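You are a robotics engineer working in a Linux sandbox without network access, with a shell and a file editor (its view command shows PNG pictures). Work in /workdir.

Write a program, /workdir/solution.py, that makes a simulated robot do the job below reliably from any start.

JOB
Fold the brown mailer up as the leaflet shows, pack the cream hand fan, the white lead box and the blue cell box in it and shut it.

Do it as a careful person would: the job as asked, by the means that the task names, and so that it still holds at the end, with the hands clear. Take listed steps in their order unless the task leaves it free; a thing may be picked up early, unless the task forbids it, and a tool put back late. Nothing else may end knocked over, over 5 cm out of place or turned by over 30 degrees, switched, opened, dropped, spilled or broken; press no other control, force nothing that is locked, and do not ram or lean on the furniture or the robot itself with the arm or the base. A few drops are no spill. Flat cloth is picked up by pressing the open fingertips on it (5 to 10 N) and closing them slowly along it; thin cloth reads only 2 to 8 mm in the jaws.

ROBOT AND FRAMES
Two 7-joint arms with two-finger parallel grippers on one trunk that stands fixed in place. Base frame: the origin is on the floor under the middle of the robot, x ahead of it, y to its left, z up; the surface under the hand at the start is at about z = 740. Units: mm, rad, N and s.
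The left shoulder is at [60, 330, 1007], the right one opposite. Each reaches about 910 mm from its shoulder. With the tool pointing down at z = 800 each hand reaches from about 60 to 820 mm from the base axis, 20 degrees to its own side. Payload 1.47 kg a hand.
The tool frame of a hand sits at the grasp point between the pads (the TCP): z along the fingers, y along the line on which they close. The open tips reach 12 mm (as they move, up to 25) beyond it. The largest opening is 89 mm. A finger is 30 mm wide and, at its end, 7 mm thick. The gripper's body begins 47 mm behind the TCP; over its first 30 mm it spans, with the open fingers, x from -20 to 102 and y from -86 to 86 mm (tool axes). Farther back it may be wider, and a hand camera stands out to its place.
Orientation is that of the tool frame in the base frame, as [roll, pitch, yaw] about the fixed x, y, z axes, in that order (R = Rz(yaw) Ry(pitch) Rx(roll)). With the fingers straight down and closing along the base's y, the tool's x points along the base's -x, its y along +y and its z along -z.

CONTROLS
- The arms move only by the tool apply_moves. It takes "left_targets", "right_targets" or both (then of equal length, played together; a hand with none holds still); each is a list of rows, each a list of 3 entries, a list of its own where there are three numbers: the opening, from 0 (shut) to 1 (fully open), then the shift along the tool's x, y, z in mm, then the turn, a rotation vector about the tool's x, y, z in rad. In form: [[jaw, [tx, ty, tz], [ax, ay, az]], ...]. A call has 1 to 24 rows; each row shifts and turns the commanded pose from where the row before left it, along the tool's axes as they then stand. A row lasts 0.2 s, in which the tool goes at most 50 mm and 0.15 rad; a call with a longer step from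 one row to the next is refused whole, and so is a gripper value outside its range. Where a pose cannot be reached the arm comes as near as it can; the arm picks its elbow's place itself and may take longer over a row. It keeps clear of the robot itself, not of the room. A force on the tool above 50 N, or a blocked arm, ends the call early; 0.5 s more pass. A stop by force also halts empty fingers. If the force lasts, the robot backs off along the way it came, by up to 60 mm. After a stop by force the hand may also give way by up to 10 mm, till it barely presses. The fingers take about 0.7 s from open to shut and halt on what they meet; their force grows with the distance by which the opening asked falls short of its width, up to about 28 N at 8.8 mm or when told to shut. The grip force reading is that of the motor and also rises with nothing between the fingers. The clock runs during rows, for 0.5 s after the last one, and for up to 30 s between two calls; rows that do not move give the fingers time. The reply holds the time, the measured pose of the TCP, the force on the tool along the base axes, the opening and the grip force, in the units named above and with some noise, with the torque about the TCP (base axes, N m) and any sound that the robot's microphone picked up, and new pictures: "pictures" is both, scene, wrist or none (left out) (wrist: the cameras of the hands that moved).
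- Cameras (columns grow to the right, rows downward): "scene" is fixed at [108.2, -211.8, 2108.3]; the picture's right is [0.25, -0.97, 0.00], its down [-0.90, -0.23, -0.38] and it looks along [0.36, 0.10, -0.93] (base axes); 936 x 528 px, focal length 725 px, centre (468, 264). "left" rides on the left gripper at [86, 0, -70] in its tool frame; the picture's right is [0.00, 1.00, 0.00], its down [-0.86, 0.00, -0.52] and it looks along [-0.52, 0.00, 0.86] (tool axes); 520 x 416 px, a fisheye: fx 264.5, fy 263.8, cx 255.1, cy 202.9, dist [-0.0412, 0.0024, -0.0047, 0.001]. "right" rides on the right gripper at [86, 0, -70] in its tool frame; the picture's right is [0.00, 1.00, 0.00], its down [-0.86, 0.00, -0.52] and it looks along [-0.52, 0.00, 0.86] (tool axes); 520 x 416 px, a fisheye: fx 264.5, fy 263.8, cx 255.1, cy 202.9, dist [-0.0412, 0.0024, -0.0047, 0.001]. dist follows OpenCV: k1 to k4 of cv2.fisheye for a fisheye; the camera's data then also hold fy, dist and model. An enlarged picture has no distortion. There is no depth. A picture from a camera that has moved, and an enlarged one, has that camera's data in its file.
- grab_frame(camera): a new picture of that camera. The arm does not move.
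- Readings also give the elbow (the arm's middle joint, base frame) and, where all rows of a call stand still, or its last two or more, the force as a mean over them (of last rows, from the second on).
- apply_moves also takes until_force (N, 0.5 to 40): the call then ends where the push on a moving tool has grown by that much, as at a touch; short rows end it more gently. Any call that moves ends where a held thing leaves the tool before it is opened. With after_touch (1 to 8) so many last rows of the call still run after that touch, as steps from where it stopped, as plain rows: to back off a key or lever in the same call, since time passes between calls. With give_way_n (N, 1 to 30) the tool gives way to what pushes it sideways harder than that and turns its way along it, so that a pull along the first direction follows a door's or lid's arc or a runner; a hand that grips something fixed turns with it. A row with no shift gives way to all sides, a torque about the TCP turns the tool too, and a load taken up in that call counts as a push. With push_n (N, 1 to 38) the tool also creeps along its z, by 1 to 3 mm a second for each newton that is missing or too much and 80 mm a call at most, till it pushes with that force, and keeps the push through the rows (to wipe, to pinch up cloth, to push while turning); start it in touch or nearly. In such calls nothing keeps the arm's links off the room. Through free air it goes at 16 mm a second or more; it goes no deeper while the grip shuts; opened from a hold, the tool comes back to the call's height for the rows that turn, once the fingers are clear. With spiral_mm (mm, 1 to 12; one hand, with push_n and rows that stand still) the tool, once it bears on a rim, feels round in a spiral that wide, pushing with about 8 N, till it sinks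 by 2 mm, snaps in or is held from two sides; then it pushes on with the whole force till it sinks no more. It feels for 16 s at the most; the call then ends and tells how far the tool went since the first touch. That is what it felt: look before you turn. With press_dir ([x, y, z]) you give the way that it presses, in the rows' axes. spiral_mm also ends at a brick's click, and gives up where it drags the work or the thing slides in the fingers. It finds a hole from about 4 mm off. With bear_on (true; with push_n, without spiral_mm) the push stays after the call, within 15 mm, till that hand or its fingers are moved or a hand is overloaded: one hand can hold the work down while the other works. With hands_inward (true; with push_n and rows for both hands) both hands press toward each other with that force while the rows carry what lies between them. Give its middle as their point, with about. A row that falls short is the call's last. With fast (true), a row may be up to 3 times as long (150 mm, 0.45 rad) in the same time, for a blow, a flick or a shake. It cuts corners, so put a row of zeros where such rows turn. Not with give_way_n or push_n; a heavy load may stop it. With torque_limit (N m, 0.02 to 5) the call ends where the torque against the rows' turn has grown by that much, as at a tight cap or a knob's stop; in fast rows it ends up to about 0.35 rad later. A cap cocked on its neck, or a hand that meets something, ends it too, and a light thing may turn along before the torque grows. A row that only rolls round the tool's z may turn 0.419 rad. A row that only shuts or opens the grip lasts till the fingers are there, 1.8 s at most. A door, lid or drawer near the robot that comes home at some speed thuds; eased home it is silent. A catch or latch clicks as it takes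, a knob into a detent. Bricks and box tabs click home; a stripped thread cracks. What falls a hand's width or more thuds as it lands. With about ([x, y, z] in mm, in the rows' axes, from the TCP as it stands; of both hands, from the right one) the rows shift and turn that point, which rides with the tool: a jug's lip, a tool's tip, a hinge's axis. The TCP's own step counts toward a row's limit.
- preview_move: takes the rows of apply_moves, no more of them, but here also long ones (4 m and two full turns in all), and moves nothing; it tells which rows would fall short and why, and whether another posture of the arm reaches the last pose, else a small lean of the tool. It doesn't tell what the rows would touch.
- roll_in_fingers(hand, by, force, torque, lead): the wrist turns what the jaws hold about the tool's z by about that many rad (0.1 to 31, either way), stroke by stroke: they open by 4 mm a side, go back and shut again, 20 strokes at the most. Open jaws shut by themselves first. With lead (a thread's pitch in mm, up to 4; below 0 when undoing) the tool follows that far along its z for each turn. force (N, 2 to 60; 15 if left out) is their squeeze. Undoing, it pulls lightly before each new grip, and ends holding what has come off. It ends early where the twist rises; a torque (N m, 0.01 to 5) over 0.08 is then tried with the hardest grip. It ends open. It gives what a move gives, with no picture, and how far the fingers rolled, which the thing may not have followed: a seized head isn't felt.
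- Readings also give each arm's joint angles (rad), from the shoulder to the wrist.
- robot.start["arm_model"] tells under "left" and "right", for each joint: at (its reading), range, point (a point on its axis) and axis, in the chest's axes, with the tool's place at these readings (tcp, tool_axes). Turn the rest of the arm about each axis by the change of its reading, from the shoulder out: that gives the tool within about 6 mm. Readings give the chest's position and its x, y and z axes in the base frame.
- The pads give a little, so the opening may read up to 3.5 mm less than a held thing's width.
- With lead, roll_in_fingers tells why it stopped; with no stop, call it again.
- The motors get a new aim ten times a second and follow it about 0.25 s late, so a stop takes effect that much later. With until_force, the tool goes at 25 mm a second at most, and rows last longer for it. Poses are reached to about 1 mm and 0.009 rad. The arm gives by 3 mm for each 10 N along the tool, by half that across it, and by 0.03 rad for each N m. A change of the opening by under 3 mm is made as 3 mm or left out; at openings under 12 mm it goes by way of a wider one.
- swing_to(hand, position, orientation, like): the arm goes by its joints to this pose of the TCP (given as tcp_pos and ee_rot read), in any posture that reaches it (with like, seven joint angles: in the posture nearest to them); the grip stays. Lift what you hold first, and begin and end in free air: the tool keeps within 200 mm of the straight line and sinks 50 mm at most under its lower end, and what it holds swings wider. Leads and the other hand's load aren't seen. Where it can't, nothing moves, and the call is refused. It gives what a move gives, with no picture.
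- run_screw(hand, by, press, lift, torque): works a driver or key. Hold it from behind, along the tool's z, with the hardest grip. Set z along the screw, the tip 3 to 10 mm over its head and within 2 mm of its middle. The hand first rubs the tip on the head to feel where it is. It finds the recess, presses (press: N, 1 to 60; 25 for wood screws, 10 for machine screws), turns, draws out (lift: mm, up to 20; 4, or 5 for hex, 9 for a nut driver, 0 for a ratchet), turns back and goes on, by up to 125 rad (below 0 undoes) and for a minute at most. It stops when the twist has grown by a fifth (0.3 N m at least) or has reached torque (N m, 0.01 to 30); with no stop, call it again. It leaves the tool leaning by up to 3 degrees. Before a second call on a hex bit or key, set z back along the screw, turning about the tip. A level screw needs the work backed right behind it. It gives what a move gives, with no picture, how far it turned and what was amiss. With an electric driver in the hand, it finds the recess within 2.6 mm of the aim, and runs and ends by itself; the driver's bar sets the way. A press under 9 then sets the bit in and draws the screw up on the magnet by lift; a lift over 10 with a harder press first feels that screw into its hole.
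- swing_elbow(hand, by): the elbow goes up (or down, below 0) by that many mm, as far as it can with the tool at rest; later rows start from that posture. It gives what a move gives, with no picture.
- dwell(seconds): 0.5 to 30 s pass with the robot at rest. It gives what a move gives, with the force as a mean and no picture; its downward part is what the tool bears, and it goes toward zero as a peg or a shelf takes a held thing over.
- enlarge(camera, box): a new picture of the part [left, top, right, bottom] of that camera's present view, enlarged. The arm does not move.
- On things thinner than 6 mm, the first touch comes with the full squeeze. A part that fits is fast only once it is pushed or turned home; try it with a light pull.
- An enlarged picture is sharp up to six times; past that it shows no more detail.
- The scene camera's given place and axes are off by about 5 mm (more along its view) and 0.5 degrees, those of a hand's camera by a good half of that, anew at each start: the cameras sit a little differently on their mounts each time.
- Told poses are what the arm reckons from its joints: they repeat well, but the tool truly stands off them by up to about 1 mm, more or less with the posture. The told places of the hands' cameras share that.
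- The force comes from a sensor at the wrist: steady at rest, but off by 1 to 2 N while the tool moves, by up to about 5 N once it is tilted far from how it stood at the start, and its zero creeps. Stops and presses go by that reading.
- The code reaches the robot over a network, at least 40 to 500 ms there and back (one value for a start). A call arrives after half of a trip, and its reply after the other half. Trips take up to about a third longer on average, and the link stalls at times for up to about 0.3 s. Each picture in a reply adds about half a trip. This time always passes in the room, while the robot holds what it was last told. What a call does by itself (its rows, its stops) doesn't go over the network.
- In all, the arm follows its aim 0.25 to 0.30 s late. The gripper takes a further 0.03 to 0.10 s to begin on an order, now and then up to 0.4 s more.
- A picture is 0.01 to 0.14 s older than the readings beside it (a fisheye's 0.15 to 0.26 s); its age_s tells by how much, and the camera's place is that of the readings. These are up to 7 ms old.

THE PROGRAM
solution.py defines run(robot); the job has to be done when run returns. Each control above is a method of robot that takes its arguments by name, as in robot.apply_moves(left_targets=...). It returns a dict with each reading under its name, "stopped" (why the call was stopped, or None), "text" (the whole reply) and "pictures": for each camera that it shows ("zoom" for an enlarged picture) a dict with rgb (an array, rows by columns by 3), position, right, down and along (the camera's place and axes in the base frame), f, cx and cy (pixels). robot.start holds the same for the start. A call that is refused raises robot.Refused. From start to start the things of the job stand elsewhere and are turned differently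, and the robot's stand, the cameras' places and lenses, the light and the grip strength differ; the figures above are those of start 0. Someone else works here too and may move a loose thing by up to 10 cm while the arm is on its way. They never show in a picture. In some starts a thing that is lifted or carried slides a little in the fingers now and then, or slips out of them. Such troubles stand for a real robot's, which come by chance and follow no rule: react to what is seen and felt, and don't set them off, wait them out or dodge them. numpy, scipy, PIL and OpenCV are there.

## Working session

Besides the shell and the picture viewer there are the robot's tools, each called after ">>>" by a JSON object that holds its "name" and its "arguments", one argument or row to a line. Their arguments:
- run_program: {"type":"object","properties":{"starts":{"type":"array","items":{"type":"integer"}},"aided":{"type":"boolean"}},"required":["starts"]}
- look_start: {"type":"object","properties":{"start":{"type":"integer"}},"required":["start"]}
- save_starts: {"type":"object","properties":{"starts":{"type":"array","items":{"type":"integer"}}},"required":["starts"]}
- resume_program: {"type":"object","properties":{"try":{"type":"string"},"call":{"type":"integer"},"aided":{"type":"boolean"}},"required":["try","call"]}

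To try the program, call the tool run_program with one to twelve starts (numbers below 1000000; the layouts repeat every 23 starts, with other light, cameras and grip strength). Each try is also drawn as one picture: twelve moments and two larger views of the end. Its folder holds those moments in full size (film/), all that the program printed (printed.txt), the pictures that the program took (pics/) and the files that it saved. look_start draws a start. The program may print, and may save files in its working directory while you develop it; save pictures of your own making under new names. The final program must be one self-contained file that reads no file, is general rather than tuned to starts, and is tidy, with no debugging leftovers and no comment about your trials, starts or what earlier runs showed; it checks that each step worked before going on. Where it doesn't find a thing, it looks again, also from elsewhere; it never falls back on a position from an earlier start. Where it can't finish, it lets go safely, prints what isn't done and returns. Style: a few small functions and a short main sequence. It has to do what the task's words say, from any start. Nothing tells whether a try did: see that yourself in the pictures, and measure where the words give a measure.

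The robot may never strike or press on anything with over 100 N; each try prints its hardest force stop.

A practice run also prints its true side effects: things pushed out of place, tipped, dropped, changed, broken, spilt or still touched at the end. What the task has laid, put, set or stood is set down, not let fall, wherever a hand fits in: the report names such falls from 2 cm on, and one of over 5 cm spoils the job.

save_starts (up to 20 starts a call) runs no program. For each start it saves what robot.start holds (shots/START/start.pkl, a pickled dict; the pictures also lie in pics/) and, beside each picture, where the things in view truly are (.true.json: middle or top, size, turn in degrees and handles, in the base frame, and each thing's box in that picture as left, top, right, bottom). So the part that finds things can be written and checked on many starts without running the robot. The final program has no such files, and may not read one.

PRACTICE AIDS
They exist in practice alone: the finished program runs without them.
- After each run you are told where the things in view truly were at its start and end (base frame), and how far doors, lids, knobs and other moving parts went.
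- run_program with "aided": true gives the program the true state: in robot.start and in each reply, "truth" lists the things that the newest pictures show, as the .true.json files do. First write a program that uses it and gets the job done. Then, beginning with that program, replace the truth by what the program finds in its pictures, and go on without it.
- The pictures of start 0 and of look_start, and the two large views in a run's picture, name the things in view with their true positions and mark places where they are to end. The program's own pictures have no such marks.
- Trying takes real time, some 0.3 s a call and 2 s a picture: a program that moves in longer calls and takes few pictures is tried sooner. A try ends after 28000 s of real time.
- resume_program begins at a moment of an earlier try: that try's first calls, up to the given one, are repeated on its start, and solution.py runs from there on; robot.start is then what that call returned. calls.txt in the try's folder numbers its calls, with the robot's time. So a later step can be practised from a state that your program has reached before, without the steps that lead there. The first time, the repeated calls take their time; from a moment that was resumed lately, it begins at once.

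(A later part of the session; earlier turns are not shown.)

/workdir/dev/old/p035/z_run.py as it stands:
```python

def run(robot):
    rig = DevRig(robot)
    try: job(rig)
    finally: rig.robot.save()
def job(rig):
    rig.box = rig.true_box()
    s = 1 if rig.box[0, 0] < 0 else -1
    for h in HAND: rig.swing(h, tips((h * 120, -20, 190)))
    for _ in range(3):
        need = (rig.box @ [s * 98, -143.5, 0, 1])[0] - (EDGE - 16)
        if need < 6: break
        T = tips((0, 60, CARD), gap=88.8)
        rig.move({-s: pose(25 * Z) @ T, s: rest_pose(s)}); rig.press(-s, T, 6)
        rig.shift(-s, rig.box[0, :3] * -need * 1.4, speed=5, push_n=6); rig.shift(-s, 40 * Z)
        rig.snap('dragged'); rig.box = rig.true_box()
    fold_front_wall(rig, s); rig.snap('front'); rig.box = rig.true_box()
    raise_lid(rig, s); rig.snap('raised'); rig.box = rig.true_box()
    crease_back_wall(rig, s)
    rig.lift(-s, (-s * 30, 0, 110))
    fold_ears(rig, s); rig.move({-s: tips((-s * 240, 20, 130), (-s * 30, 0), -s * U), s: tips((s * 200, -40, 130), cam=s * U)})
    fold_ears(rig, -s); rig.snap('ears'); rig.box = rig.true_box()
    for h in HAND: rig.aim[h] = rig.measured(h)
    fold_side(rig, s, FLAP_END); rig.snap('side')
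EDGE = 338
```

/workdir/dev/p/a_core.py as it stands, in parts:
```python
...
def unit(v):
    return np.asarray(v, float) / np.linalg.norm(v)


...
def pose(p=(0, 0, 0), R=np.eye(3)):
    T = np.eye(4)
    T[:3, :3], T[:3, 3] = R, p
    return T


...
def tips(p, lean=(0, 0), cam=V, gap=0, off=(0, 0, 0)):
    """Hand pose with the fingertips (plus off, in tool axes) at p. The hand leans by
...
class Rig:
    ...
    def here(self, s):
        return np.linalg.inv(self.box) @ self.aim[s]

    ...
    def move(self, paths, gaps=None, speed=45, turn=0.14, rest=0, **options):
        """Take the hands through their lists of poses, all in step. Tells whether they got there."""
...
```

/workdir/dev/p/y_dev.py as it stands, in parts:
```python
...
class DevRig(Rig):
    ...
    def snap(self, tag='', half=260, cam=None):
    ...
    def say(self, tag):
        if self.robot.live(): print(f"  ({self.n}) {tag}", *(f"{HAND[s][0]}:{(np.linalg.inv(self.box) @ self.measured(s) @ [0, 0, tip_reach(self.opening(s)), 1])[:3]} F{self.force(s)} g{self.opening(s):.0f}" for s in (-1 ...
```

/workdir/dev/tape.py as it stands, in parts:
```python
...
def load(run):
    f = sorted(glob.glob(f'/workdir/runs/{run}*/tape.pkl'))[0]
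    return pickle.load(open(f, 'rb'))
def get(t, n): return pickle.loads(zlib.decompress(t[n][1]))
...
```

```bash
cd /workdir; cat dev/p/m_fold.py dev/p/n_lid.py
```

```text
def rest_pose(s):
    return tips((s * 260, -90, 190), (s * 10, 0))


def fold_front_wall(rig, s):
    """Lift the wall's overhanging end from beyond the table's edge and crease it down over the floor."""
    def at(deg, out=0):
        along, outward = np.array([0, -cos(deg), sin(deg)]), np.array([0, -sin(deg), -cos(deg)])
        hinge = np.array([s * 98, -HALF_V, CARD / 2]) + outward * CARD / 2
        if deg < 68:
            inset = np.interp(deg, [0, 40], [3, 0]) - out
            return tips(hinge + along * (WALL - inset), (0, -22), off=(15.5, 0, -16))
        return tips(hinge + along * 55 + outward * 4, (0, -22), off=(11.5, 0, -4))
    holder = tips((-s * 20, 25, CARD), (-s * 18, 0))
    rig.move({s: pose(90 * Z) @ at(0, 16), -s: pose(30 * Z) @ holder}, {s: 0, -s: 0})
    rig.press(-s, holder, 18, 2 * V); rig.say('press')
    rig.move({s: at(0, 16)}, speed=25)
    rig.move({s: [at(deg) for deg in range(0, 41, 5)]}, speed=8); rig.say('40')
    rig.move({s: [at(deg) for deg in range(48, 153, 8)]}, speed=12, rest=2); rig.say('over'); rig.snap('over')
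    rig.move({s: [at(deg) for deg in range(132, 59, -20)] + [pose(60 * Z) @ at(60)]})
    rig.lift(-s, 110 * Z)


def pinch_front_wall(rig, s, u=60, lean=18):
    grasp = tips((s * u, -HALF_V, 42), (s * lean, 0), s * U)
    rig.move({s: pose((0, -8, 60)) @ grasp}, {s: 60})
    rig.move({s: grasp}, speed=25)
    rig.grip(s, 0)
    return grasp


def behind_lid(s, deg, u, r, lean, cam=V):
    """Shut fingertips against the outside of the back wall or lid, which stand at deg."""
    back = np.interp(deg, [110, 165], [15, 6])
    return tips((s * u, HALF_V + r * cos(deg) + back * sin(deg), r * sin(deg) - back * cos(deg)), (s * lean[0], lean[1]), cam)


def under_wing(s, deg):
    return behind_lid(s, deg, np.interp(deg, [55, 90], [130, 95]), 155, (np.interp(deg, [35, 95], [68, 50]), np.interp(deg, [35, 95], [-20, 30])))


def slide_mailer(rig, s, spot):
    """Pinch the front wall and slide the mailer to spot; the hand keeps its hold."""
    grasp = pinch_front_wall(rig, s)
    rig.box = spot
    rig.move({s: [pose(Z) @ grasp, grasp]}, speed=25, turn=0.07)
    return grasp


def raise_lid(rig, s, grasp):
    """One hand rolls the blank up by the front wall so that the other gets under the lid's wing."""
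    under = under_wing(s, 32)
    rig.move({-s: turned(V, -s * 21, -s * FLAP_END * U) @ grasp, s: pose((s * 110, -90, 130)) @ under}, speed=30)
    rig.move({s: [pose((s * 90, 0, 60)) @ under, pose((s * 60, 0, 6)) @ under]})
    rig.move({s: under}, speed=20); rig.snap('under')
    rig.move({-s: grasp}, speed=15); rig.snap('lowered'); rig.say('')
    rig.grip(-s, 60)
    holder = tips((-s * 25, -5, CARD + 4), (-s * 20, -14), -s * U)
    rig.shift(-s, 80 * Z)
    rig.move({-s: [pose(120 * Z) @ holder, pose(50 * Z) @ holder]}, {-s: 0})
    rig.press(-s, holder); rig.say('held'); rig.snap('held')
    rig.move({s: [under_wing(s, deg) for deg in range(35, 96, 10)]}, speed=20, rest=1); rig.say('95'); rig.snap('95')
    rig.move({s: [under_wing(s, deg) for deg in range(85, 34, -10)]}, speed=30)
    rig.lift(-s, 110 * Z)


def hold_side_flap(rig, s):
    holder = tips((s * 166, -10, CARD + 7), (s * 36, 0), s * U + V)
    rig.move({s: [pose((s * 20, 0, 100)) @ holder, pose(20 * Z) @ holder]})
    rig.press(s, holder, 20, -3 * V)


def crease_back_wall(rig, s):
    hold_side_flap(rig, -s); rig.snap('moved')
    over = [behind_lid(s, 97, 30, 120, (38, 32)), behind_lid(s, 100, -30, 80, (30, 26))]
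    over += [behind_lid(s, deg, -40, 54, (22, np.interp(deg, [104, 140], [22, 0]))) for deg in range(106, 171, 8)]
    rig.move({s: [under_wing(s, deg) for deg in range(45, 96, 10)] + over[:3]}, speed=20); rig.say('106')
    rig.move({s: over[3:]}, speed=12, rest=2); rig.say('over'); rig.snap('over')
    for _ in range(3): rig.call('dwell', seconds=2); rig.say('dwell')
    rig.snap('dwelt')
    rig.move({s: over[-2:1:-2] + [behind_lid(s, 82, 0, 80, (25, 24)), behind_lid(s, 76, 230, 110, (28, 15))]}, speed=30); rig.snap('off')
    rig.lift(-s, (-s * 30, 0, 110))


def fold_ears(rig, s):
    """Walk the shut fingertips round each ear's hinge until it lies close to its wall.
    The other hand holds the floor down, and its body keeps the lid from tipping forward."""
    def back(deg):
        at = s * (115 + np.interp(deg, [-60, 0, 90], [52, 63, 50])), 114
        return against(panel('back_ear', s, back=BACK, back_ear=deg), at, (s * 34, np.interp(deg, [-60, 0, 120], [4, -4, -12])), s * U)
    def front(deg):
        return against(panel('front_ear', s, front=72, front_ear=deg), (s * 167, -105), (s * 15, 0), s * U)
    holder = tips((-s * 65, 14, CARD), cam=-s * U)
    rig.move({-s: [pose((-s * 150, -20, 120)) @ holder, pose((-s * 40, -50, 100)) @ holder, pose((0, -25, 40)) @ holder],
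              s: [pose((s * 100, -120, 60)) @ back(-75), pose((s * 80, 0, 40)) @ back(-75), pose(38 * Z) @ back(-75)]}, {s: 0, -s: 0})
    rig.press(-s, holder, 18); rig.snap('held')
    for ear, first in ((back, -75), (front, -30)):
        rig.move({s: [pose(45 * Z) @ ear(first), ear(first)]})
        rig.move({s: [ear(deg) for deg in range(first, 151, 15)]}, speed=15, rest=1); rig.say('ear'); rig.snap('ear')
        rig.move({s: [ear(125), ear(95), ear(65), pose((s * 50, 0, 70)) @ ear(60)]})
    rig.lift(-s, (-s * 40, -50, 100))


def fold_side(rig, s, pivot):
    """Raise the side flap, roll its inner wall over the ears and push its tabs along the floor into their slots."""
    def under(deg):
        spin = np.interp(deg, [50, 90], [0, 90])
        return against(panel('outer', s, outer=deg), (s * 228, -10), (s * np.interp(deg, [40, 90], [62, 25]), 0), cos(spin) * V + s * sin(spin) * U)
    def over(deg):
        P = panel('inner', s, outer=90, top=min(deg, 95), inner=max(deg - 95, 0))
        return against(P, (s * np.interp(deg, [0, 90, 120, 150], [228, 233, 236, 247]), -10), (s * np.interp(deg, [0, 60, 150], [25, 15, -12]), 0), s * U)
    start = tips((s * 216, -10, 66), (s * 62, 0))
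    rig.move({s: pose((s * 90, 0, 70)) @ start}, {s: 0})
    grasp = pinch_front_wall(rig, -s, 78); rig.say('pinched')
    roll = turned(V, -s * np.degrees(np.arcsin(92 / (pivot + 228))), -s * pivot * U)
    rig.move({-s: roll @ grasp}, speed=30)
    rig.move({s: [pose((s * 60, 0, 5)) @ start, start]}, speed=25); rig.snap('under')
    rig.move({-s: grasp, s: under(42)}, speed=12)
    rig.move({-s: grasp}, rest=3, push_n=10, bear_on=True, press_dir=(-rig.aim[-s][2, :3]).tolist()); rig.say('bear')
    rig.move({s: [under(deg) for deg in range(50, 91, 10)]}, speed=15); rig.snap('up'); rig.say('')
    rig.move({s: [over(deg) for deg in range(15, 156, 10)]}, speed=12); rig.snap('rolled'); rig.say('')
    rig.move({s: tips((s * 140, -10, 16), (-s * 12, 0), s * U)}, speed=5, until_force=30); rig.say('pushed'); rig.snap('pushed')
    seat = tips((s * 114, -10, 72), cam=s * U)
    rig.move({s: [tips((s * 80, -10, 16), (-s * 12, 0), s * U), pose((-s * 30, 0, 15)) @ seat, pose(12 * Z) @ seat]}, speed=25); rig.snap('let go')
    rig.move({s: pose(-12 * Z) @ seat}, speed=3, until_force=15); rig.say('seated'); rig.snap('seated')
    rig.move({s: pose((s * 60, 0, 70)) @ seat})
    rig.grip(-s, 50); rig.lift(-s, 90 * Z)


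def fold_wings(rig):
    """Both hands pinch a wing from above; each in turn creases its own while the other steadies the lid."""
    def grasp(s, deg):
        upright = tips((s * 143, HALF_V + 0, 180), (s * 24, 0), -s * U)
        return panel('wing', s, back=BACK, wing=deg) @ np.linalg.inv(panel('back', back=90)) @ upright
    def off(s, deg):
        return grasp(s, deg) @ pose(-55 * Z)
    rig.move({s: pose((s * 40, -90, 20)) @ off(s, 0) for s in HAND}, {s: 70 for s in HAND})
    rig.move({s: [off(s, 0), grasp(s, 0)] for s in HAND}, speed=25); rig.snap('astride')
    rig.move({s: grasp(s, 0) for s in HAND}, {s: 0 for s in HAND}); rig.say('pinched')
    for s in HAND:
        rig.move({s: [grasp(s, deg) for deg in range(10, WING + 1, 10)]}, speed=15, rest=1); rig.say('wing'); rig.snap('wing')
        rig.move({s: [grasp(s, deg) for deg in range(WING - 10, 59, -10)]})
    rig.move({s: grasp(s, 60) for s in HAND}, {s: 24 for s in HAND})
    rig.move({s: [off(s, 60), pose((s * 70, -50, 0)) @ off(s, 60)] for s in HAND}); rig.snap('wings')
WING = 120


def fold_tuck(rig, s):
    """Pinch the tuck flap and crease it forward, tipping the lid back to make room for the hand."""
    def grasp(lid, deg):
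        upright = tips((s * 50, HALF_V, 250), (s * 28, 0), s * U)
        return panel('tuck', back=BACK, lid=lid, tuck=deg) @ np.linalg.inv(panel('back', back=90)) @ upright
    def off(lid, deg):
        return grasp(lid, deg) @ pose(-60 * Z)
    rig.move({s: [pose((s * 120, -80, 0)) @ off(0, 0), off(0, 0)]}, {s: 70})
    rig.move({s: grasp(0, 0)}, speed=25)
    rig.grip(s, 0); rig.say('pinched')
    rig.move({s: [grasp(-deg * 0.3, deg) for deg in range(10, 111, 10)]}, speed=15, rest=1); rig.say('tuck'); rig.snap('tuck')
    rig.move({s: [grasp(-22, 92), grasp(-10, 76), grasp(2, 64), grasp(12, 56), grasp(3, 56)]}, speed=20)
    rig.grip(s, 24)
    rig.move({s: off(3, 56)}); rig.snap('tucked')


def shut_lid(rig, s):
    """Hand s lowers the lid; the other lets go of the front wall and steers the tuck flap in behind it."""
    def lid(deg, v=235):
        return against(panel('lid', back=BACK, lid=deg), (s * 35, v), (s * 25, np.interp(deg, [0, 50], [15, 0])))
    def tuck(lid, deg):
        return against(panel('tuck', back=BACK, lid=lid, tuck=deg), (-s * 25, 328), (-s * 35, -8))
    rig.move({s: [pose((s * 190, -120, 110)) @ lid(0), pose((s * 190, 35, 50)) @ lid(0), pose((0, 35, 30)) @ lid(0)]}, {s: 0}); rig.snap('behind')
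    rig.move({s: [lid(deg) for deg in range(-5, 26, 10)]}, speed=15); rig.say('25'); rig.snap('25')
    rig.grip(-s, 40)
    rig.move({-s: [pose((-s * 30, -10, 45)) @ rig.here(-s), pose((-s * 110, -70, 40)) @ tuck(55, 45)]})
    rig.move({s: [lid(deg) for deg in range(35, 56, 10)], -s: pose((0, -25, 30)) @ tuck(55, 45)}, {-s: 0}, speed=15); rig.say('55'); rig.snap('55')
    rig.move({-s: [tuck(55, deg) for deg in range(45, 111, 13)]}, speed=10); rig.say('flap'); rig.snap('flap')
    rig.move({s: [lid(deg) for deg in (62, 68, 74)], -s: [tuck(deg, 110) for deg in (62, 68, 74)]}, speed=8); rig.say('74'); rig.snap('74', cam=HAND[-s])
    rig.move({-s: [pose((0, -30, 10)) @ tuck(74, 110), pose((-s * 120, -30, 70)) @ tuck(74, 110)]}, speed=25); rig.snap('in')
    rig.move({s: [lid(deg) for deg in (80, 86, 92)]}, speed=8); rig.say('92'); rig.snap('92')
    rig.move({s: pose(-15 * Z) @ lid(92)}, speed=3, until_force=15); rig.say('pressed'); rig.snap('pressed')
    rig.move({s: pose(60 * Z) @ lid(92)}); rig.snap('shut')
```

```bash
cd /workdir; cat dev/p/k_items.py dev/p/y_dev.py dev/p/z_run.py; cat dev/tape.py dev/rp dev/pr dev/mk
```

```text
ITEMS = {  # hand, grip place along the item, its width there, height of the fingertips, and place in the mailer (u, v, turn, lean)
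    'cream hand fan': (-1, -22, 36, 8, (-3, 14, 198, -7)),
    'white lead box': (1, 0, 30, 9, (52, -47, 0, 10)),
    'blue cell box': (1, 0, 22, 10, (56, -11, 0, 0))}


def pick(rig, name):
    """Grip the item where it is seen to lie. Gives the hand's pose in the item's frame."""
    s, along, width, height, _ = ITEMS[name]
    T = np.linalg.inv(rig.box) @ find_item(rig, name)
    if s > 0 and T[:3, 0] @ (V + 0.6 * U) < 0:
        T = T @ turned(Z, 180)
    hold = tips((along, 0, height), cam=U, gap=width)
    rig.move({s: pose(110 * Z) @ T @ hold}, {s: width + 30})
    rig.move({s: T @ hold}, speed=25)
    rig.grip(s, 0); rig.say('gripped')
    return T, hold


def park(rig, name, u):
    s = ITEMS[name][0]
    T, hold = pick(rig, name)
    there = pose((u - T[0, 3]) * U) @ T @ hold
    rig.move({s: [pose(4 * Z) @ T @ hold, pose(4 * Z) @ there, there]}, speed=30)
    rig.grip(s, ITEMS[name][2] + 20)
    rig.shift(s, 110 * Z)


def pack(rig, name):
    s, _, width, _, (u, v, turn, lean) = ITEMS[name]
    T, hold = pick(rig, name)
    there = pose((u, v, CARD)) @ turned(U, -lean) @ turned(Z, turn) @ hold
    rig.move({s: [pose(85 * Z) @ T @ hold, pose((0, -15, 85)) @ there, pose(22 * Z) @ there]}, speed=35); rig.say('over'); rig.snap('over')
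    rig.move({s: pose(-3 * Z) @ there}, speed=4, until_force=3); rig.say('down')
    rig.grip(s, width + 7)
    rig.move({s: [rig.here(s) @ pose(-70 * Z), pose((s * 60, -20, 110)) @ there]}, speed=30); rig.snap('packed')

np.set_printoptions(precision=1, suppress=True, linewidth=200)
import pickle, zlib, os
REPLAY = None
class Tape:
    """records replies; plays the first ones back when a try is resumed"""
    def __init__(s, robot):
        s.robot = robot; s.Refused = robot.Refused; s.log = [('start', s.pack(robot.start))]; s.old = []; s.start = robot.start
        if REPLAY and not globals().get('MOCK'):
            s.old = pickle.load(open(f'/workdir/runs/{REPLAY[0]}/tape.pkl', 'rb'))[:REPLAY[1] + 1]
            s.log = s.old[:1]; s.start = s.unpack(s.old[0][1])
    def pack(s, r): return None if globals().get('MOCK') else zlib.compress(pickle.dumps(dict(r)), 1)
    def unpack(s, b): return pickle.loads(zlib.decompress(b))
    def live(s): return len(s.log) >= len(s.old)
    def __getattr__(s, name):
        def f(**a):
            if not s.live():
                n, b = s.old[len(s.log)]; assert n == name, (len(s.log), n, name)
                s.log.append((n, b)); return s.unpack(b)
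            r = getattr(s.robot, name)(**a); s.log.append((name, s.pack(r))); return r
        return f
    def save(s):
        if not globals().get('MOCK'): pickle.dump(s.log, open('tape.pkl', 'wb'))
class DevRig(Rig):
    n = 0
    def __init__(self, robot):
        robot = Tape(robot)
        super().__init__(robot); self.truth = {}; self.note(robot.start); self.sc = robot.start.get('pictures', {}).get('scene')
    def note(self, r):
        self.last = {x['name']: x for x in r.get('truth', []) or []}; self.truth.update(self.last)
    def call(self, name, **a):
        r = super().call(name, **a); self.n += 1
        if r.get('truth'): self.note(r)
        for l in r.get('text', '').split('\n'):
            if 'sound' in l.lower() or 'heard' in l.lower(): print('   SOUND', self.n, l)
        return r
    def true_box(self):
        if globals().get('MOCK') and getattr(self, 'placed', False): return self.box
        m = self.truth['brown mailer']
        return pose([m['centre'][0], m['centre'][1], TABLE]) @ turned(Z, m['yaw'])
    def snap(self, tag='', half=260, cam=None):
        if self.sc is None: self.sc = self.call('grab_frame', camera='scene')['pictures']['scene']
        if cam: self.call('grab_frame', camera=cam)
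        else:
            c = self.sc; d = self.box[:3, 3] + self.box[:3, 1] * 40 + [0, 0, 60] - c['position']; z = d @ c['along']
            u = c['cx'] + c['f'] * (d @ c['right']) / z; v = c['cy'] + c['f'] * (d @ c['down']) / z; r = half * c['f'] / z
            self.call('enlarge', camera='scene', box=[int(b) for b in (max(0, u - r * 1.3), max(0, v - r), min(936, u + r * 1.3), min(528, v + r))])
        m = self.last.get('brown mailer'); d = ''
        if m:
            D = np.linalg.inv(self.box) @ self.true_box(); d = f"d=({D[0,3]:.0f},{D[1,3]:.0f},{m['centre'][2]-741:.0f}) {np.degrees(np.arctan2(D[1,0], D[0,0])):.0f}deg t{m['tilt']}"
        if self.robot.live(): print(f"[{self.n}] {tag} t={self.reading['time']:.0f}", d, ' '.join(f"{''.join(w[0] for w in k.split()[2:])}={x['now']:.0f}" for k, x in sorted(self.last.items()) if 'now' in x and abs(x['now']) > 0.5))
    def expect(self, **want):
        if globals().get('MOCK'): return
        now = {''.join(w[0] for w in k.split()[2:]): x['now'] for k, x in self.truth.items() if 'now' in x}
        for k, lo in want.items():
            if now.get(k, 0) < lo: raise Stuck(f'{k}={now.get(k)}')
        self.box = self.true_box()
    def say(self, tag):
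        if self.robot.live(): print(f"  ({self.n}) {tag}", *(f"{HAND[s][0]}:{(np.linalg.inv(self.box) @ self.measured(s) @ [0, 0, tip_reach(self.opening(s)), 1])[:3]} F{self.force(s)} g{self.opening(s):.0f}" for s in (-1, 1)))

def find_item(rig, name):
    rig.call('grab_frame', camera='scene'); m = rig.truth[name]
    return pose([*m['centre'][:2], TABLE]) @ turned(Z, m['yaw'] + (90 if 'fan' in name else 0))
def run(robot):
    rig = DevRig(robot)
    try: job(rig)
    except Stuck as e: print('STUCK', e)
    finally: rig.robot.save()
def job(rig):
    spot = pose((max(min(450, EDGE + 140), EDGE + 95), 0, TABLE)) @ turned(Z, -90)
    rig.box = spot
    for h in HAND: rig.swing(h, tips((h * 300, -20, 190)))
    for name in ITEMS:
        u = (np.linalg.inv(spot) @ find_item(rig, name))[0, 3]; need = 390 if 'fan' in name else 330
        if abs(u) < need: park(rig, name, np.sign(u) * (need + 10))
    rig.box = rig.true_box()
    s = 1 if rig.box[0, 0] < 0 else -1
    for _ in range(3):
        need = (rig.box @ [s * 98, -143.5, 0, 1])[0] - (EDGE - 16)
        if need < 6: break
        T = tips((0, 60, CARD), gap=88.8)
        rig.move({-s: pose(25 * Z) @ T, s: rest_pose(s)}, {-s: 88.8}); rig.press(-s, T, 6)
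        rig.shift(-s, rig.box[0, :3] * -need * 1.4, speed=5, push_n=6); rig.shift(-s, 40 * Z)
        rig.snap('dragged'); rig.box = rig.true_box()
    fold_front_wall(rig, s); rig.snap('front'); rig.expect(fw=60)
    rig.move({1: rest_pose(1)}); rig.placed = True
    raise_lid(rig, 1, slide_mailer(rig, -1, spot)); rig.snap('raised'); rig.expect(bw=20)
    crease_back_wall(rig, 1); rig.snap('back'); rig.expect(bw=80)
    for s in HAND: fold_ears(rig, s)
    rig.snap('ears'); rig.expect(lfe=60, rfe=60, lbe=60, rbe=60)
    for s, pivot in ((1, FLAP_END), (-1, HALF_U)):
        fold_side(rig, s, pivot); rig.snap('side'); rig.expect(**{HAND[s][0] + 'iw': 80})
    rig.move({s: rest_pose(s) for s in HAND})
    for name in ITEMS: pack(rig, name); rig.move({ITEMS[name][0]: rest_pose(ITEMS[name][0])})
    rig.snap('packed'); rig.box = rig.true_box()
    fold_wings(rig); rig.box = rig.true_box()
    rig.move({-1: rest_pose(-1)}); pinch_front_wall(rig, -1, 70, 30)
    fold_tuck(rig, 1)
    shut_lid(rig, 1)
    rig.move({s: rest_pose(s) for s in HAND}); rig.call('dwell', seconds=10); rig.snap('end')
EDGE = 338
import pickle, zlib, glob, numpy as np
from scipy.spatial.transform import Rotation as Rot
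np.set_printoptions(precision=1, suppress=True, linewidth=200)
def load(run):
    f = sorted(glob.glob(f'/workdir/runs/{run}*/tape.pkl'))[0]
    return pickle.load(open(f, 'rb'))
def get(t, n): return pickle.loads(zlib.decompress(t[n][1]))
def hand(t, n, h):
    while h + '_tcp_pos' not in get(t, n): n -= 1
    r = get(t, n); T = np.eye(4); T[:3, :3] = Rot.from_euler('xyz', r[h + '_ee_rot']).as_matrix(); T[:3, 3] = r[h + '_tcp_pos']
    return T, r[h + '_finger_gap'], r[h + '_joint angles']
def proj(c, P):
    d = np.asarray(P, float) - c['position']; x, y, z = d @ c['right'], d @ c['down'], d @ c['along']
    if 'dist' in c and c.get('model') == 'fisheye':
        r = np.hypot(x, y) + 1e-9; th = np.arctan2(r, z); k = c['dist']
        m = th * (1 + k[0] * th**2 + k[1] * th**4 + k[2] * th**6 + k[3] * th**8) / r
        return np.stack([c['cx'] + c['f'] * m * x, c['cy'] + c['fy'] * m * y], -1)
    return np.stack([c['cx'] + c['f'] * x / z, c['cy'] + c['f'] * y / z], -1)
#!/bin/bash
# rp RUN N : set the replay point (no arguments: none) and build
cd /workdir
if [ -z "$1" ]; then v=None; else v="('$(basename $(ls -d runs/$1* | head -1))', $2)"; fi
sed -i "s/^REPLAY = .*/REPLAY = $v/" dev/p/y_dev.py; dev/mk; grep ^REPLAY solution.py
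#!/bin/bash
# pr RUN [grep pattern]: compact printed.txt
cat /workdir/runs/$1*/printed.txt | sed -E 's/ [a-z]+=-?[12]\b//g; s/ +/ /g; s/\[ /[/g; s/([0-9])\.[0-9]*/\1/g' | cut -c1-${W:-190}
#!/bin/bash
cat /workdir/dev/p/*.py > /workdir/solution.py && python3 -m py_compile /workdir/solution.py
```

```bash
cd /workdir; W=230 dev/pr 036 | tail -30; cd dev; python3 -c "
from tape import *
t=load('036')
for n in range(116,122):
    r=get(t,n); print(n,t[n][0], r.get('stopped')); print(r.get('text','')[:900] if n in (119,) else '')
"; sed -n 115,125p ../runs/036_start5/calls.txt | cut -c1-400
```

```text
 (70) dwell l:[-167 -9 8] F[0 -3 19] g0 r:[-39 31 24] F[1 7 11] g0
 (71) dwell l:[-167 -9 8] F[0 -3 19] g0 r:[-39 31 23] F[1 7 11] g0
[72] dwelt t=109 d=(-0,-1,0) -0deg t0 bw=161 fw=68 lbe=-73 lfe=-4 rbe=-73 rlw=9
[74] off t=113 d=(-0,-2,0) -0deg t0 lbe=-38 lfe=-4 rbe=-38 rlw=9
[76] back t=114 d=(-0,-2,0) -0deg t0 lbe=-38 lfe=-4 rbe=-38 rlw=9
[81] held t=122 d=(0,1,0) -0deg t0 bw=92 fw=68 lbe=-38 lfe=-4 rbe=-38 rlw=9
 (83) ear l:[-66 14 2] F[-2 -1 18] g0 r:[77 43 41] F[0 -0 0] g0
[84] ear t=129 d=(-1,3,0) 1deg t0 bw=85 fw=68 lbe=-37 lfe=-4 rbe=143 rlw=8
 (87) ear l:[-66 15 2] F[-2 -1 18] g0 r:[76 -50 41 ] F[-0 0 0] g0
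[88] ear t=136 d=(-1,3,0) 1deg t0 bw=84 fw=70 lbe=-37 lfe=-4 rbe=73 rfe=151
[95] held t=147 d=(19,-1,0) -1deg t0 bw=85 fw=68 lbe=-37 rbe=73 rfe=78 rlw=8
 (97) ear l:[-77 43 40] F[-0 -1 0] g0 r:[65 13 2] F[0 -1 17] g0
[98] ear t=153 d=(19,-1,0) -1deg t0 bw=80 fw=68 lbe=129 lfe=-4 rbe=73 rfe=78
 (101) ear l:[-76 -50 40 ] F[-0 -0 0] g0 r:[65 13 2] F[-0 -1 17] g0
[102] ear t=161 d=(19,-1,0) -1deg t0 bw=80 fw=72 lbe=66 lfe=138 rbe=73 rfe=78
[105] ears t=164 d=(20,-1,0) -1deg t0 fw=70 lfe=71 rbe=73 rfe=78 rlw=8
 (109) pinched l:[-78 -75 41] F[0 -0 2] g3 r:[305 -9 137 ] F[-0 0 0] g0
[112] under t=175 d=(-6,-1,38) 0deg t13 fw=82 lbe=65 lfe=70 low=7 rbe=73 rfe=78 row=4
 (114) bear l:[-78 -75 41] F[-1 -1 11] g3 r:[205 -10 70 ] F[0 -0 -0] g0
[116] up t=181 d=(-2,2,0) 0deg t0 fw=90 lbe=65 lfe=70 rbe=88 rfe=89 riw=4 rlw=8 row=86 rwt=5
 (116) l:[-77 -75 41] F[-0 -1 12] g3 r:[132 -9 112] F[0 -0 0] g0
[118] rolled t=185 d=(-2,2,0) 0deg t0 bw=86 fw=90 lbe=65 lfe=70 rbe=90 rfe=90 riw=56 row=89 rwt=98
 (118) l:[-77 -75 41] F[-2 -2 12] g3 r:[75 -10 27] F[-2 0 2] g0
 (119) pushed l:[-68 -73 40] F[11 1 15] g3 r:[94 -14 26] F[-9 -0 0 ] g0
[120] pushed t=188 d=(11,1,1) -2deg t0 bw=86 fw=89 lbe=65 lfe=70 rbe=90 rfe=90 riw=68 row=89 rwt=95
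[122] let go t=191 d=(3,1,1) -1deg t0 fw=90 lbe=65 lfe=70 rbe=81 rfe=86 riw=43 rlw=8 row=37 rwt=69
 (123) seated l:[-75 -74 40] F[2 -0 12] g3 r:[117 -8 72 ] F[-0 -0 2] g0
[124] seated t=193 d=(3,1,0) 0deg t0 fw=90 lbe=65 lfe=70 rbe=84 rfe=85 riw=49 rlw=8 row=33 rwt=75
[128] side t=197 d=(2,2,0) 0deg t0 fw=75 lbe=65 lfe=70 rbe=84 rfe=78 riw=35 rlw=8 row=37 rwt=54
STUCK riw=34
116 enlarge None

117 apply_moves None

118 enlarge None

119 apply_moves stopped in row 11 (right hand): the force on the tool changed by as much as was asked; the commanded pose now lies on the row's line, as far along as the tool got
time: 188.3
left_tcp_pos: [376.3, 61.0, 804.2]
left_ee_rot: [3.129, 0.335, 1.541]
left_contact_force: [1.2, -11.6, 15.1]
left_still pressing with: 10
left_wrist_torque: [-0.31, -0.13, -0.46]
left_finger_gap: 3.2
left_grasp_force: 24.8
left_joint angles: [-1.817, -0.072, 2.484, 2.562, 0.805, 0.426, 1.492]
left_elbow: [106.1, 277.0, 1296.0]
right_tcp_pos: [435.6, -106.0, 790.7]
right_ee_rot: [-3.136, -0.171, -1.541]
right_contact_force: [-0.8, 9.6, 0.0]
right_wrist_torque: [0.18, 0.01, -0.04]
right_finger_gap: 0.0
right_grasp_force: 21.8
right_joint angles: [0.536, 0.25, 0.056, 2.278, -0.248, 0.716, 2.327]
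right_elbow: [165.1, -265.0, 1278.1]
right joints allow a turn about the tool's z of: [0.698, -5.934]
chest position: [-0.1, 0.2, 1007.1]
chest axes: [[1.0, 0.0, 0.0002], [0.0, 1.0, 0.0], [-0.0002, 0.0, 1.0]]
stopped in row 11 (right hand): the force on the tool changed by as much as was
120 enlarge None

121 apply_moves None

115 181.3 s apply_moves
116 181.4 s enlarge
117 185.4 s apply_moves
118 185.4 s enlarge
119 188.3 s apply_moves
120 188.4 s enlarge
121 191.1 s apply_moves
122 191.1 s enlarge
123 193.3 s apply_moves
124 193.3 s enlarge
125 194.6 s apply_moves
```

```bash
cd /workdir; W=230 dev/pr 035 | tail -40; ls dev/old dev/old/p035; grep -n "def fold_side" -A45 dev/old/p035/m_fold.py; cat dev/old/p035/z_run.py
```

```text
[111] (100, 110, 120) t=185 d=(2,2,0) -1deg t0 bw=86 fw=90 lbe=90 lfe=90 liw=15 llw=9 low=90 lwt=98 rbe=78 rfe=77
 (111) l:[-71 -19 55] F[0 -1 3] g0 r:[60 -74 42] F[-0 -1 10] g3
SHORT 187 ['left hand out of reach, approached as far as the arm can: row 8 (row 8: the arm would meet the other arm; short by 5 mm and 0 rad)']
[113] deep t=188 d=(2,2,0) -1deg t0 bw=86 fw=90 lbe=90 lfe=90 liw=50 low=90 lwt=98 rbe=78 rfe=77
 (113) l:[-72 -19 16] F[1 -0 1] g0 r:[60 -74 42] F[-0 -0 9] g3
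[115] 95 t=189 d=(-2,2,0) 0deg t0 bw=86 fw=90 lbe=90 lfe=90 liw=64 low=89 lwt=98 rbe=78 rfe=77
 (115) l:[-89 -20 12] F[8 -0 3] g0 r:[57 -75 42] F[-2 -0 9] g3
[117] 105 t=190 d=(-8,1,1) 1deg t0 bw=86 fw=90 lbe=90 lfe=90 liw=64 low=89 lwt=97 rbe=78 rfe=77
 (117) l:[-96 -21 12] F[13 -1 -1 ] g0 r:[52 -74 42] F[-10 1 9] g3
[119] 113 t=191 d=(-12,1,1) 1deg t0 bw=86 fw=90 lbe=90 lfe=90 liw=68 low=89 lwt=94 rbe=78 rfe=77
 (119) l:[-100 -22 14 ] F[18 -3 -1 ] g0 r:[48 -74 42] F[-15 2 9] g3
[121] 120 t=192 d=(-13,1,1) 1deg t0 bw=86 fw=89 lbe=90 lfe=90 liw=89 low=89 lwt=80 rbe=78 rfe=77
 (121) l:[-107 -22 16 ] F[18 -3 1] g0 r:[47 -75 42] F[-16 2 8] g3
[123] 126 t=193 d=(-14,1,0) 1deg t0 bw=86 fw=89 lbe=90 lfe=90 liw=97 low=89 lwt=75 rbe=78 rfe=77
 (123) l:[-110 -22 16] F[21 -3 1] g0 r:[47 -74 42] F[-17 2 9] g3
[125] 132 t=194 d=(-16,1,0) 2deg t0 bw=86 fw=89 lbe=90 lfe=90 liw=104 llw=9 low=90 lwt=71 rbe=78 rfe=77
 (125) l:[-114 -23 17 ] F[23 -4 1] g0 r:[45 -75 42] F[-20 4 7] g3
[127] 138 t=195 d=(-17,1,0) 2deg t0 bw=86 fw=89 lbe=90 lfe=90 liw=109 llw=9 low=90 lwt=71 rbe=78 rfe=77
 (127) l:[-120 -22 17] F[25 -4 2] g0 r:[44 -75 42] F[-20 3 9] g3
[129] 144 t=196 d=(-21,1,0) 2deg t0 bw=86 fw=89 lbe=90 lfe=90 liw=108 llw=9 low=90 lwt=72 rbe=78 rfe=77
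 (129) l:[-122 -23 17] F[28 -4 2] g0 r:[41 -74 42] F[-24 3 9] g3
SHORT 197 ['left hand out of reach, approached as far as the arm can: row 2 (row 2: the arm would meet the other arm; short by 8 mm and 0 rad)']
SHORT 199 ['right hand out of reach, approached as far as the arm can: row 1 (row 1: the arm would meet the other arm; short by 43 mm and 0 rad)']
[133] side t=199 d=(-2,4,0) 0deg t0 bw=86 fw=89 lbe=90 lfe=90 liw=99 low=90 lwt=80 rbe=78 rfe=77
dev/old:
p035

dev/old/p035:
a_core.py
m_fold.py
y_dev.py
z_run.py
104:def fold_side(rig, s, pivot):
105-    """Raise the side flap, roll its inner wall over the ears and squeeze the tabs home."""
106-    def under(deg, r=110):
107-        lean = np.interp(deg, [40, 90], [62, 25])
108-        return tips((s * (HALF_U + r * cos(deg) + 8 * sin(deg)), -20, r * sin(deg) - 8 * cos(deg)), (s * lean, 0))
109-    def astride(u, z, lean, gap):
110-        return tips((s * u, -20, z), (s * lean, 0), V, gap, (0, -s * gap / 2, 0))
111-    grasp = pinch_front_wall(rig, -s); rig.say('pinched')
112-    roll = turned(V, -s * np.degrees(np.arcsin(92 / (pivot + 228))), -s * pivot * U)
113-    start = tips((s * 216, -20, 66), (s * 62, 0))
114-    rig.move({-s: roll @ grasp, s: pose((s * 90, 0, 70)) @ start}, speed=30)
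115-    rig.move({s: [pose((s * 60, 0, 5)) @ start, start]}, speed=25); rig.snap('under')
116-    rig.move({-s: grasp, s: under(42)}, speed=12); rig.snap('lowered'); rig.say('')
117-    rig.move({-s: grasp}, rest=3, push_n=10, bear_on=True, press_dir=(-rig.aim[-s][2, :3]).tolist()); rig.say('bear')
118-    rig.move({s: [under(deg) for deg in range(50, 91, 10)]}, speed=15); rig.snap('up'); rig.say('')
119-    rig.move({s: [astride(108, 106, 25, 0), astride(92, 98, 25, 0)]}, speed=12); rig.snap('bent'); rig.say('')
120-    def over(deg):
121-        r, off = 42, 3 + 6 * abs(cos(deg))
122-        return tips((s * (112 - r * sin(deg) + off * cos(deg)), -20, 70 + r * cos(deg) + off * sin(deg)), (s * np.interp(deg, [60, 150], [25, -12]), 0))
123-    for a in ((60, 75, 90), (100, 110, 120)):
124-        rig.move({s: [over(deg) for deg in a]}, speed=8); rig.snap(str(a), cam=HAND[s]); rig.say('')
125-    def at(u, z, lean=-30): return tips((s * u, -20, z), (s * lean, -6))
126-    rig.move({s: [at(70, 35, -15), at(72, 18, -25), at(80, 10)]}, speed=8); rig.snap('deep'); rig.say('')
127-    for u, z in ((95, 10), (105, 11), (113, 12), (120, 13), (126, 13), (132, 13), (138, 13), (144, 12)):
128-        rig.move({s: at(u, z)}, speed=8); rig.snap(str(u), cam=HAND[s]); rig.say('')
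129-    rig.move({s: [at(80, 15), at(80, 120, 0)]})
130-    rig.grip(-s, 50); rig.lift(-s, 90 * Z)

def run(robot):
    rig = DevRig(robot)
    try: job(rig)
    finally: rig.robot.save()
def job(rig):
    rig.box = rig.true_box()
    s = 1 if rig.box[0, 0] < 0 else -1
    for h in HAND: rig.swing(h, tips((h * 120, -20, 190)))
    for _ in range(3):
        need = (rig.box @ [s * 98, -143.5, 0, 1])[0] - (EDGE - 16)
        if need < 6: break
        T = tips((0, 60, CARD), gap=88.8)
        rig.move({-s: pose(25 * Z) @ T, s: rest_pose(s)}); rig.press(-s, T, 6)
        rig.shift(-s, rig.box[0, :3] * -need * 1.4, speed=5, push_n=6); rig.shift(-s, 40 * Z)
        rig.snap('dragged'); rig.box = rig.true_box()
    fold_front_wall(rig, s); rig.snap('front'); rig.box = rig.true_box()
    raise_lid(rig, s); rig.snap('raised'); rig.box = rig.true_box()
    crease_back_wall(rig, s)
    rig.lift(-s, (-s * 30, 0, 110))
    fold_ears(rig, s); rig.move({-s: tips((-s * 240, 20, 130), (-s * 30, 0), -s * U), s: tips((s * 200, -40, 130), cam=s * U)})
    fold_ears(rig, -s); rig.snap('ears'); rig.box = rig.true_box()
    for h in HAND: rig.aim[h] = rig.measured(h)
    fold_side(rig, s, FLAP_END); rig.snap('side')
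EDGE = 338
```

```bash
cd /workdir; ls runs/036_start5/pics | tail -12; cat dev/sheet.py; python3 dev/sheet.py 036 'pics/*zoom*.png' 3 1500 -6:
```

```text
141_zoom.json
141_zoom.png
143_zoom.json
143_zoom.png
145_zoom.json
145_zoom.png
148_zoom.json
148_zoom.png
150_zoom.json
150_zoom.png
154_zoom.json
154_zoom.png
import sys, glob, cv2, numpy as np
d, pat, cols, w = sys.argv[1], sys.argv[2], int(sys.argv[3]), int(sys.argv[4])
fs = sorted(glob.glob(f'/workdir/runs/{d}_*/{pat}'))
if len(sys.argv) > 5: a, b = map(int, sys.argv[5].split(':')); fs = fs[a:b]
ims = []
for f in fs:
    im = cv2.imread(f); im = cv2.resize(im, (w, int(w * im.shape[0] / im.shape[1])), interpolation=cv2.INTER_AREA)
    cv2.putText(im, f.split('/')[-1][:-4], (4, 16), 0, 0.55, (0, 255, 255), 1); ims.append(im)
h = max(i.shape[0] for i in ims); rows = (len(ims) + cols - 1) // cols
S = np.zeros((rows * h, cols * w, 3), np.uint8)
for k, im in enumerate(ims): S[k // cols * h:k // cols * h + im.shape[0], k % cols * w:k % cols * w + w] = im
cv2.imwrite('/workdir/dev/sheet.png', S); print(len(ims), S.shape)Traceback (most recent call last):
  File "/workdir/dev/sheet.py", line 4, in <module>
    if len(sys.argv) > 5: a, b = map(int, sys.argv[5].split(':')); fs = fs[a:b]
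                          ^^^^
ValueError: invalid literal for int() with base 10: ''
```

```bash
cd /workdir; python3 dev/sheet.py 036 'pics/*zoom*.png' 3 600 -6:999
```

```text
6 (676, 1800, 3)
```

View /workdir/dev/sheet.png

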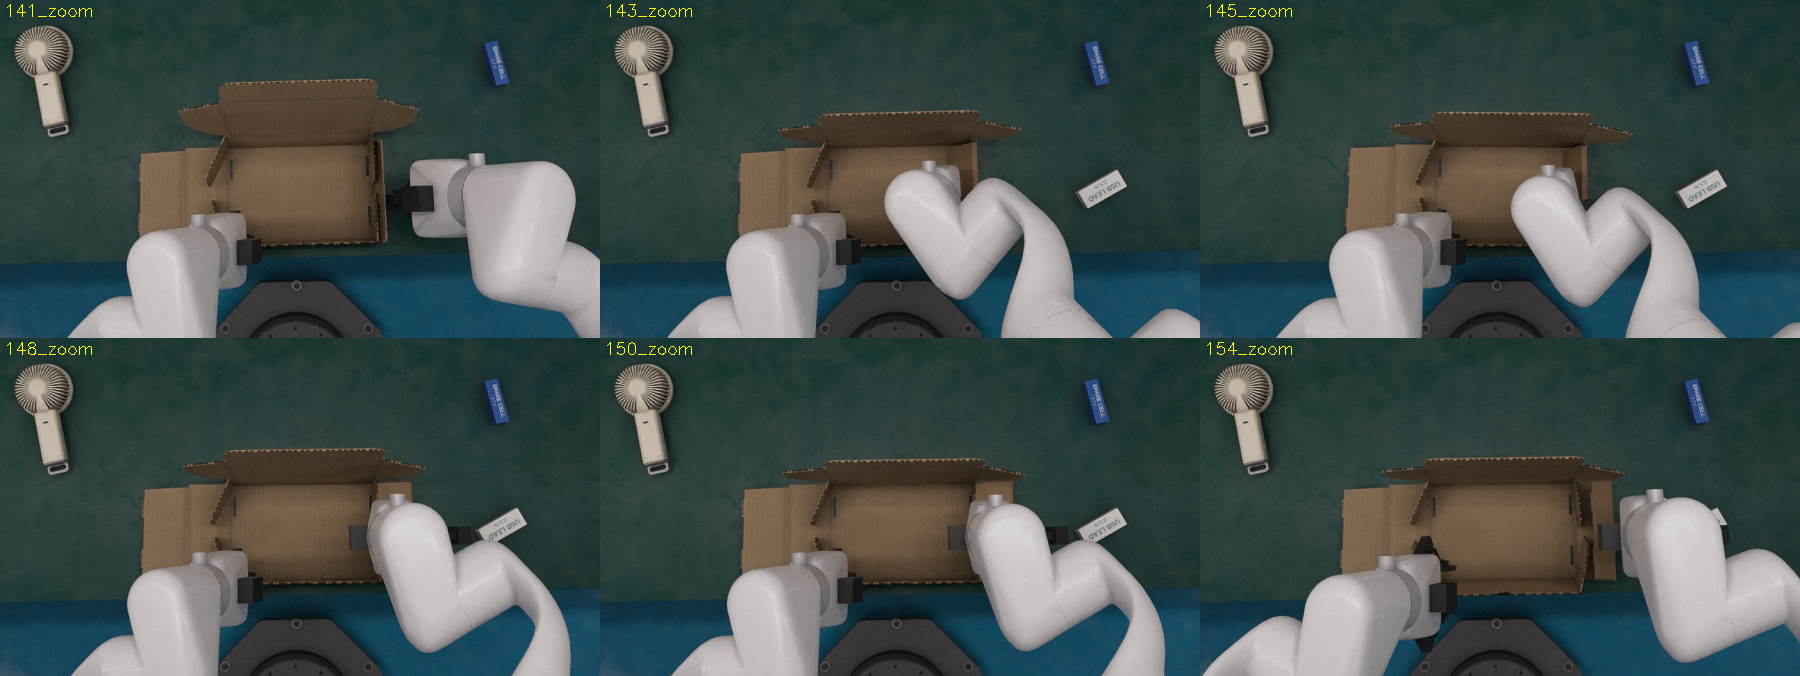

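```bash
cd /workdir; python3 - <<'E'
import re
p='dev/p/m_fold.py'; s=open(p).read()
old=s[s.index("    rig.move({s: tips((s * 140, -10, 16)"):s.index("    rig.move({s: pose(-12 * Z) @ seat}")]
new='''    low = tips((s * 75, -10, 9), (-s * 14, 0), s * U)
    rig.move({s: low}, speed=8); rig.say('low'); rig.snap('low')
    for _ in range(3):
        rig.move({s: rig.here(s)}, rest=9, push_n=27, press_dir=(low[:3, :3].T @ unit([s, 0, 0.15])).tolist()); rig.say('pushed'); rig.snap('pushed')
    seat = tips((s * 114, -10, 72), cam=s * U)
    rig.move({s: [tips((s * 80, -10, 16), (-s * 12, 0), s * U), pose((-s * 30, 0, 15)) @ seat, pose(12 * Z) @ seat]}, speed=25); rig.snap('let go')
'''
s=s.replace(old,new); open(p,'w').write(s)
E
dev/rp 036 118
```

```text
REPLAY = ('036_start5', 118)
```

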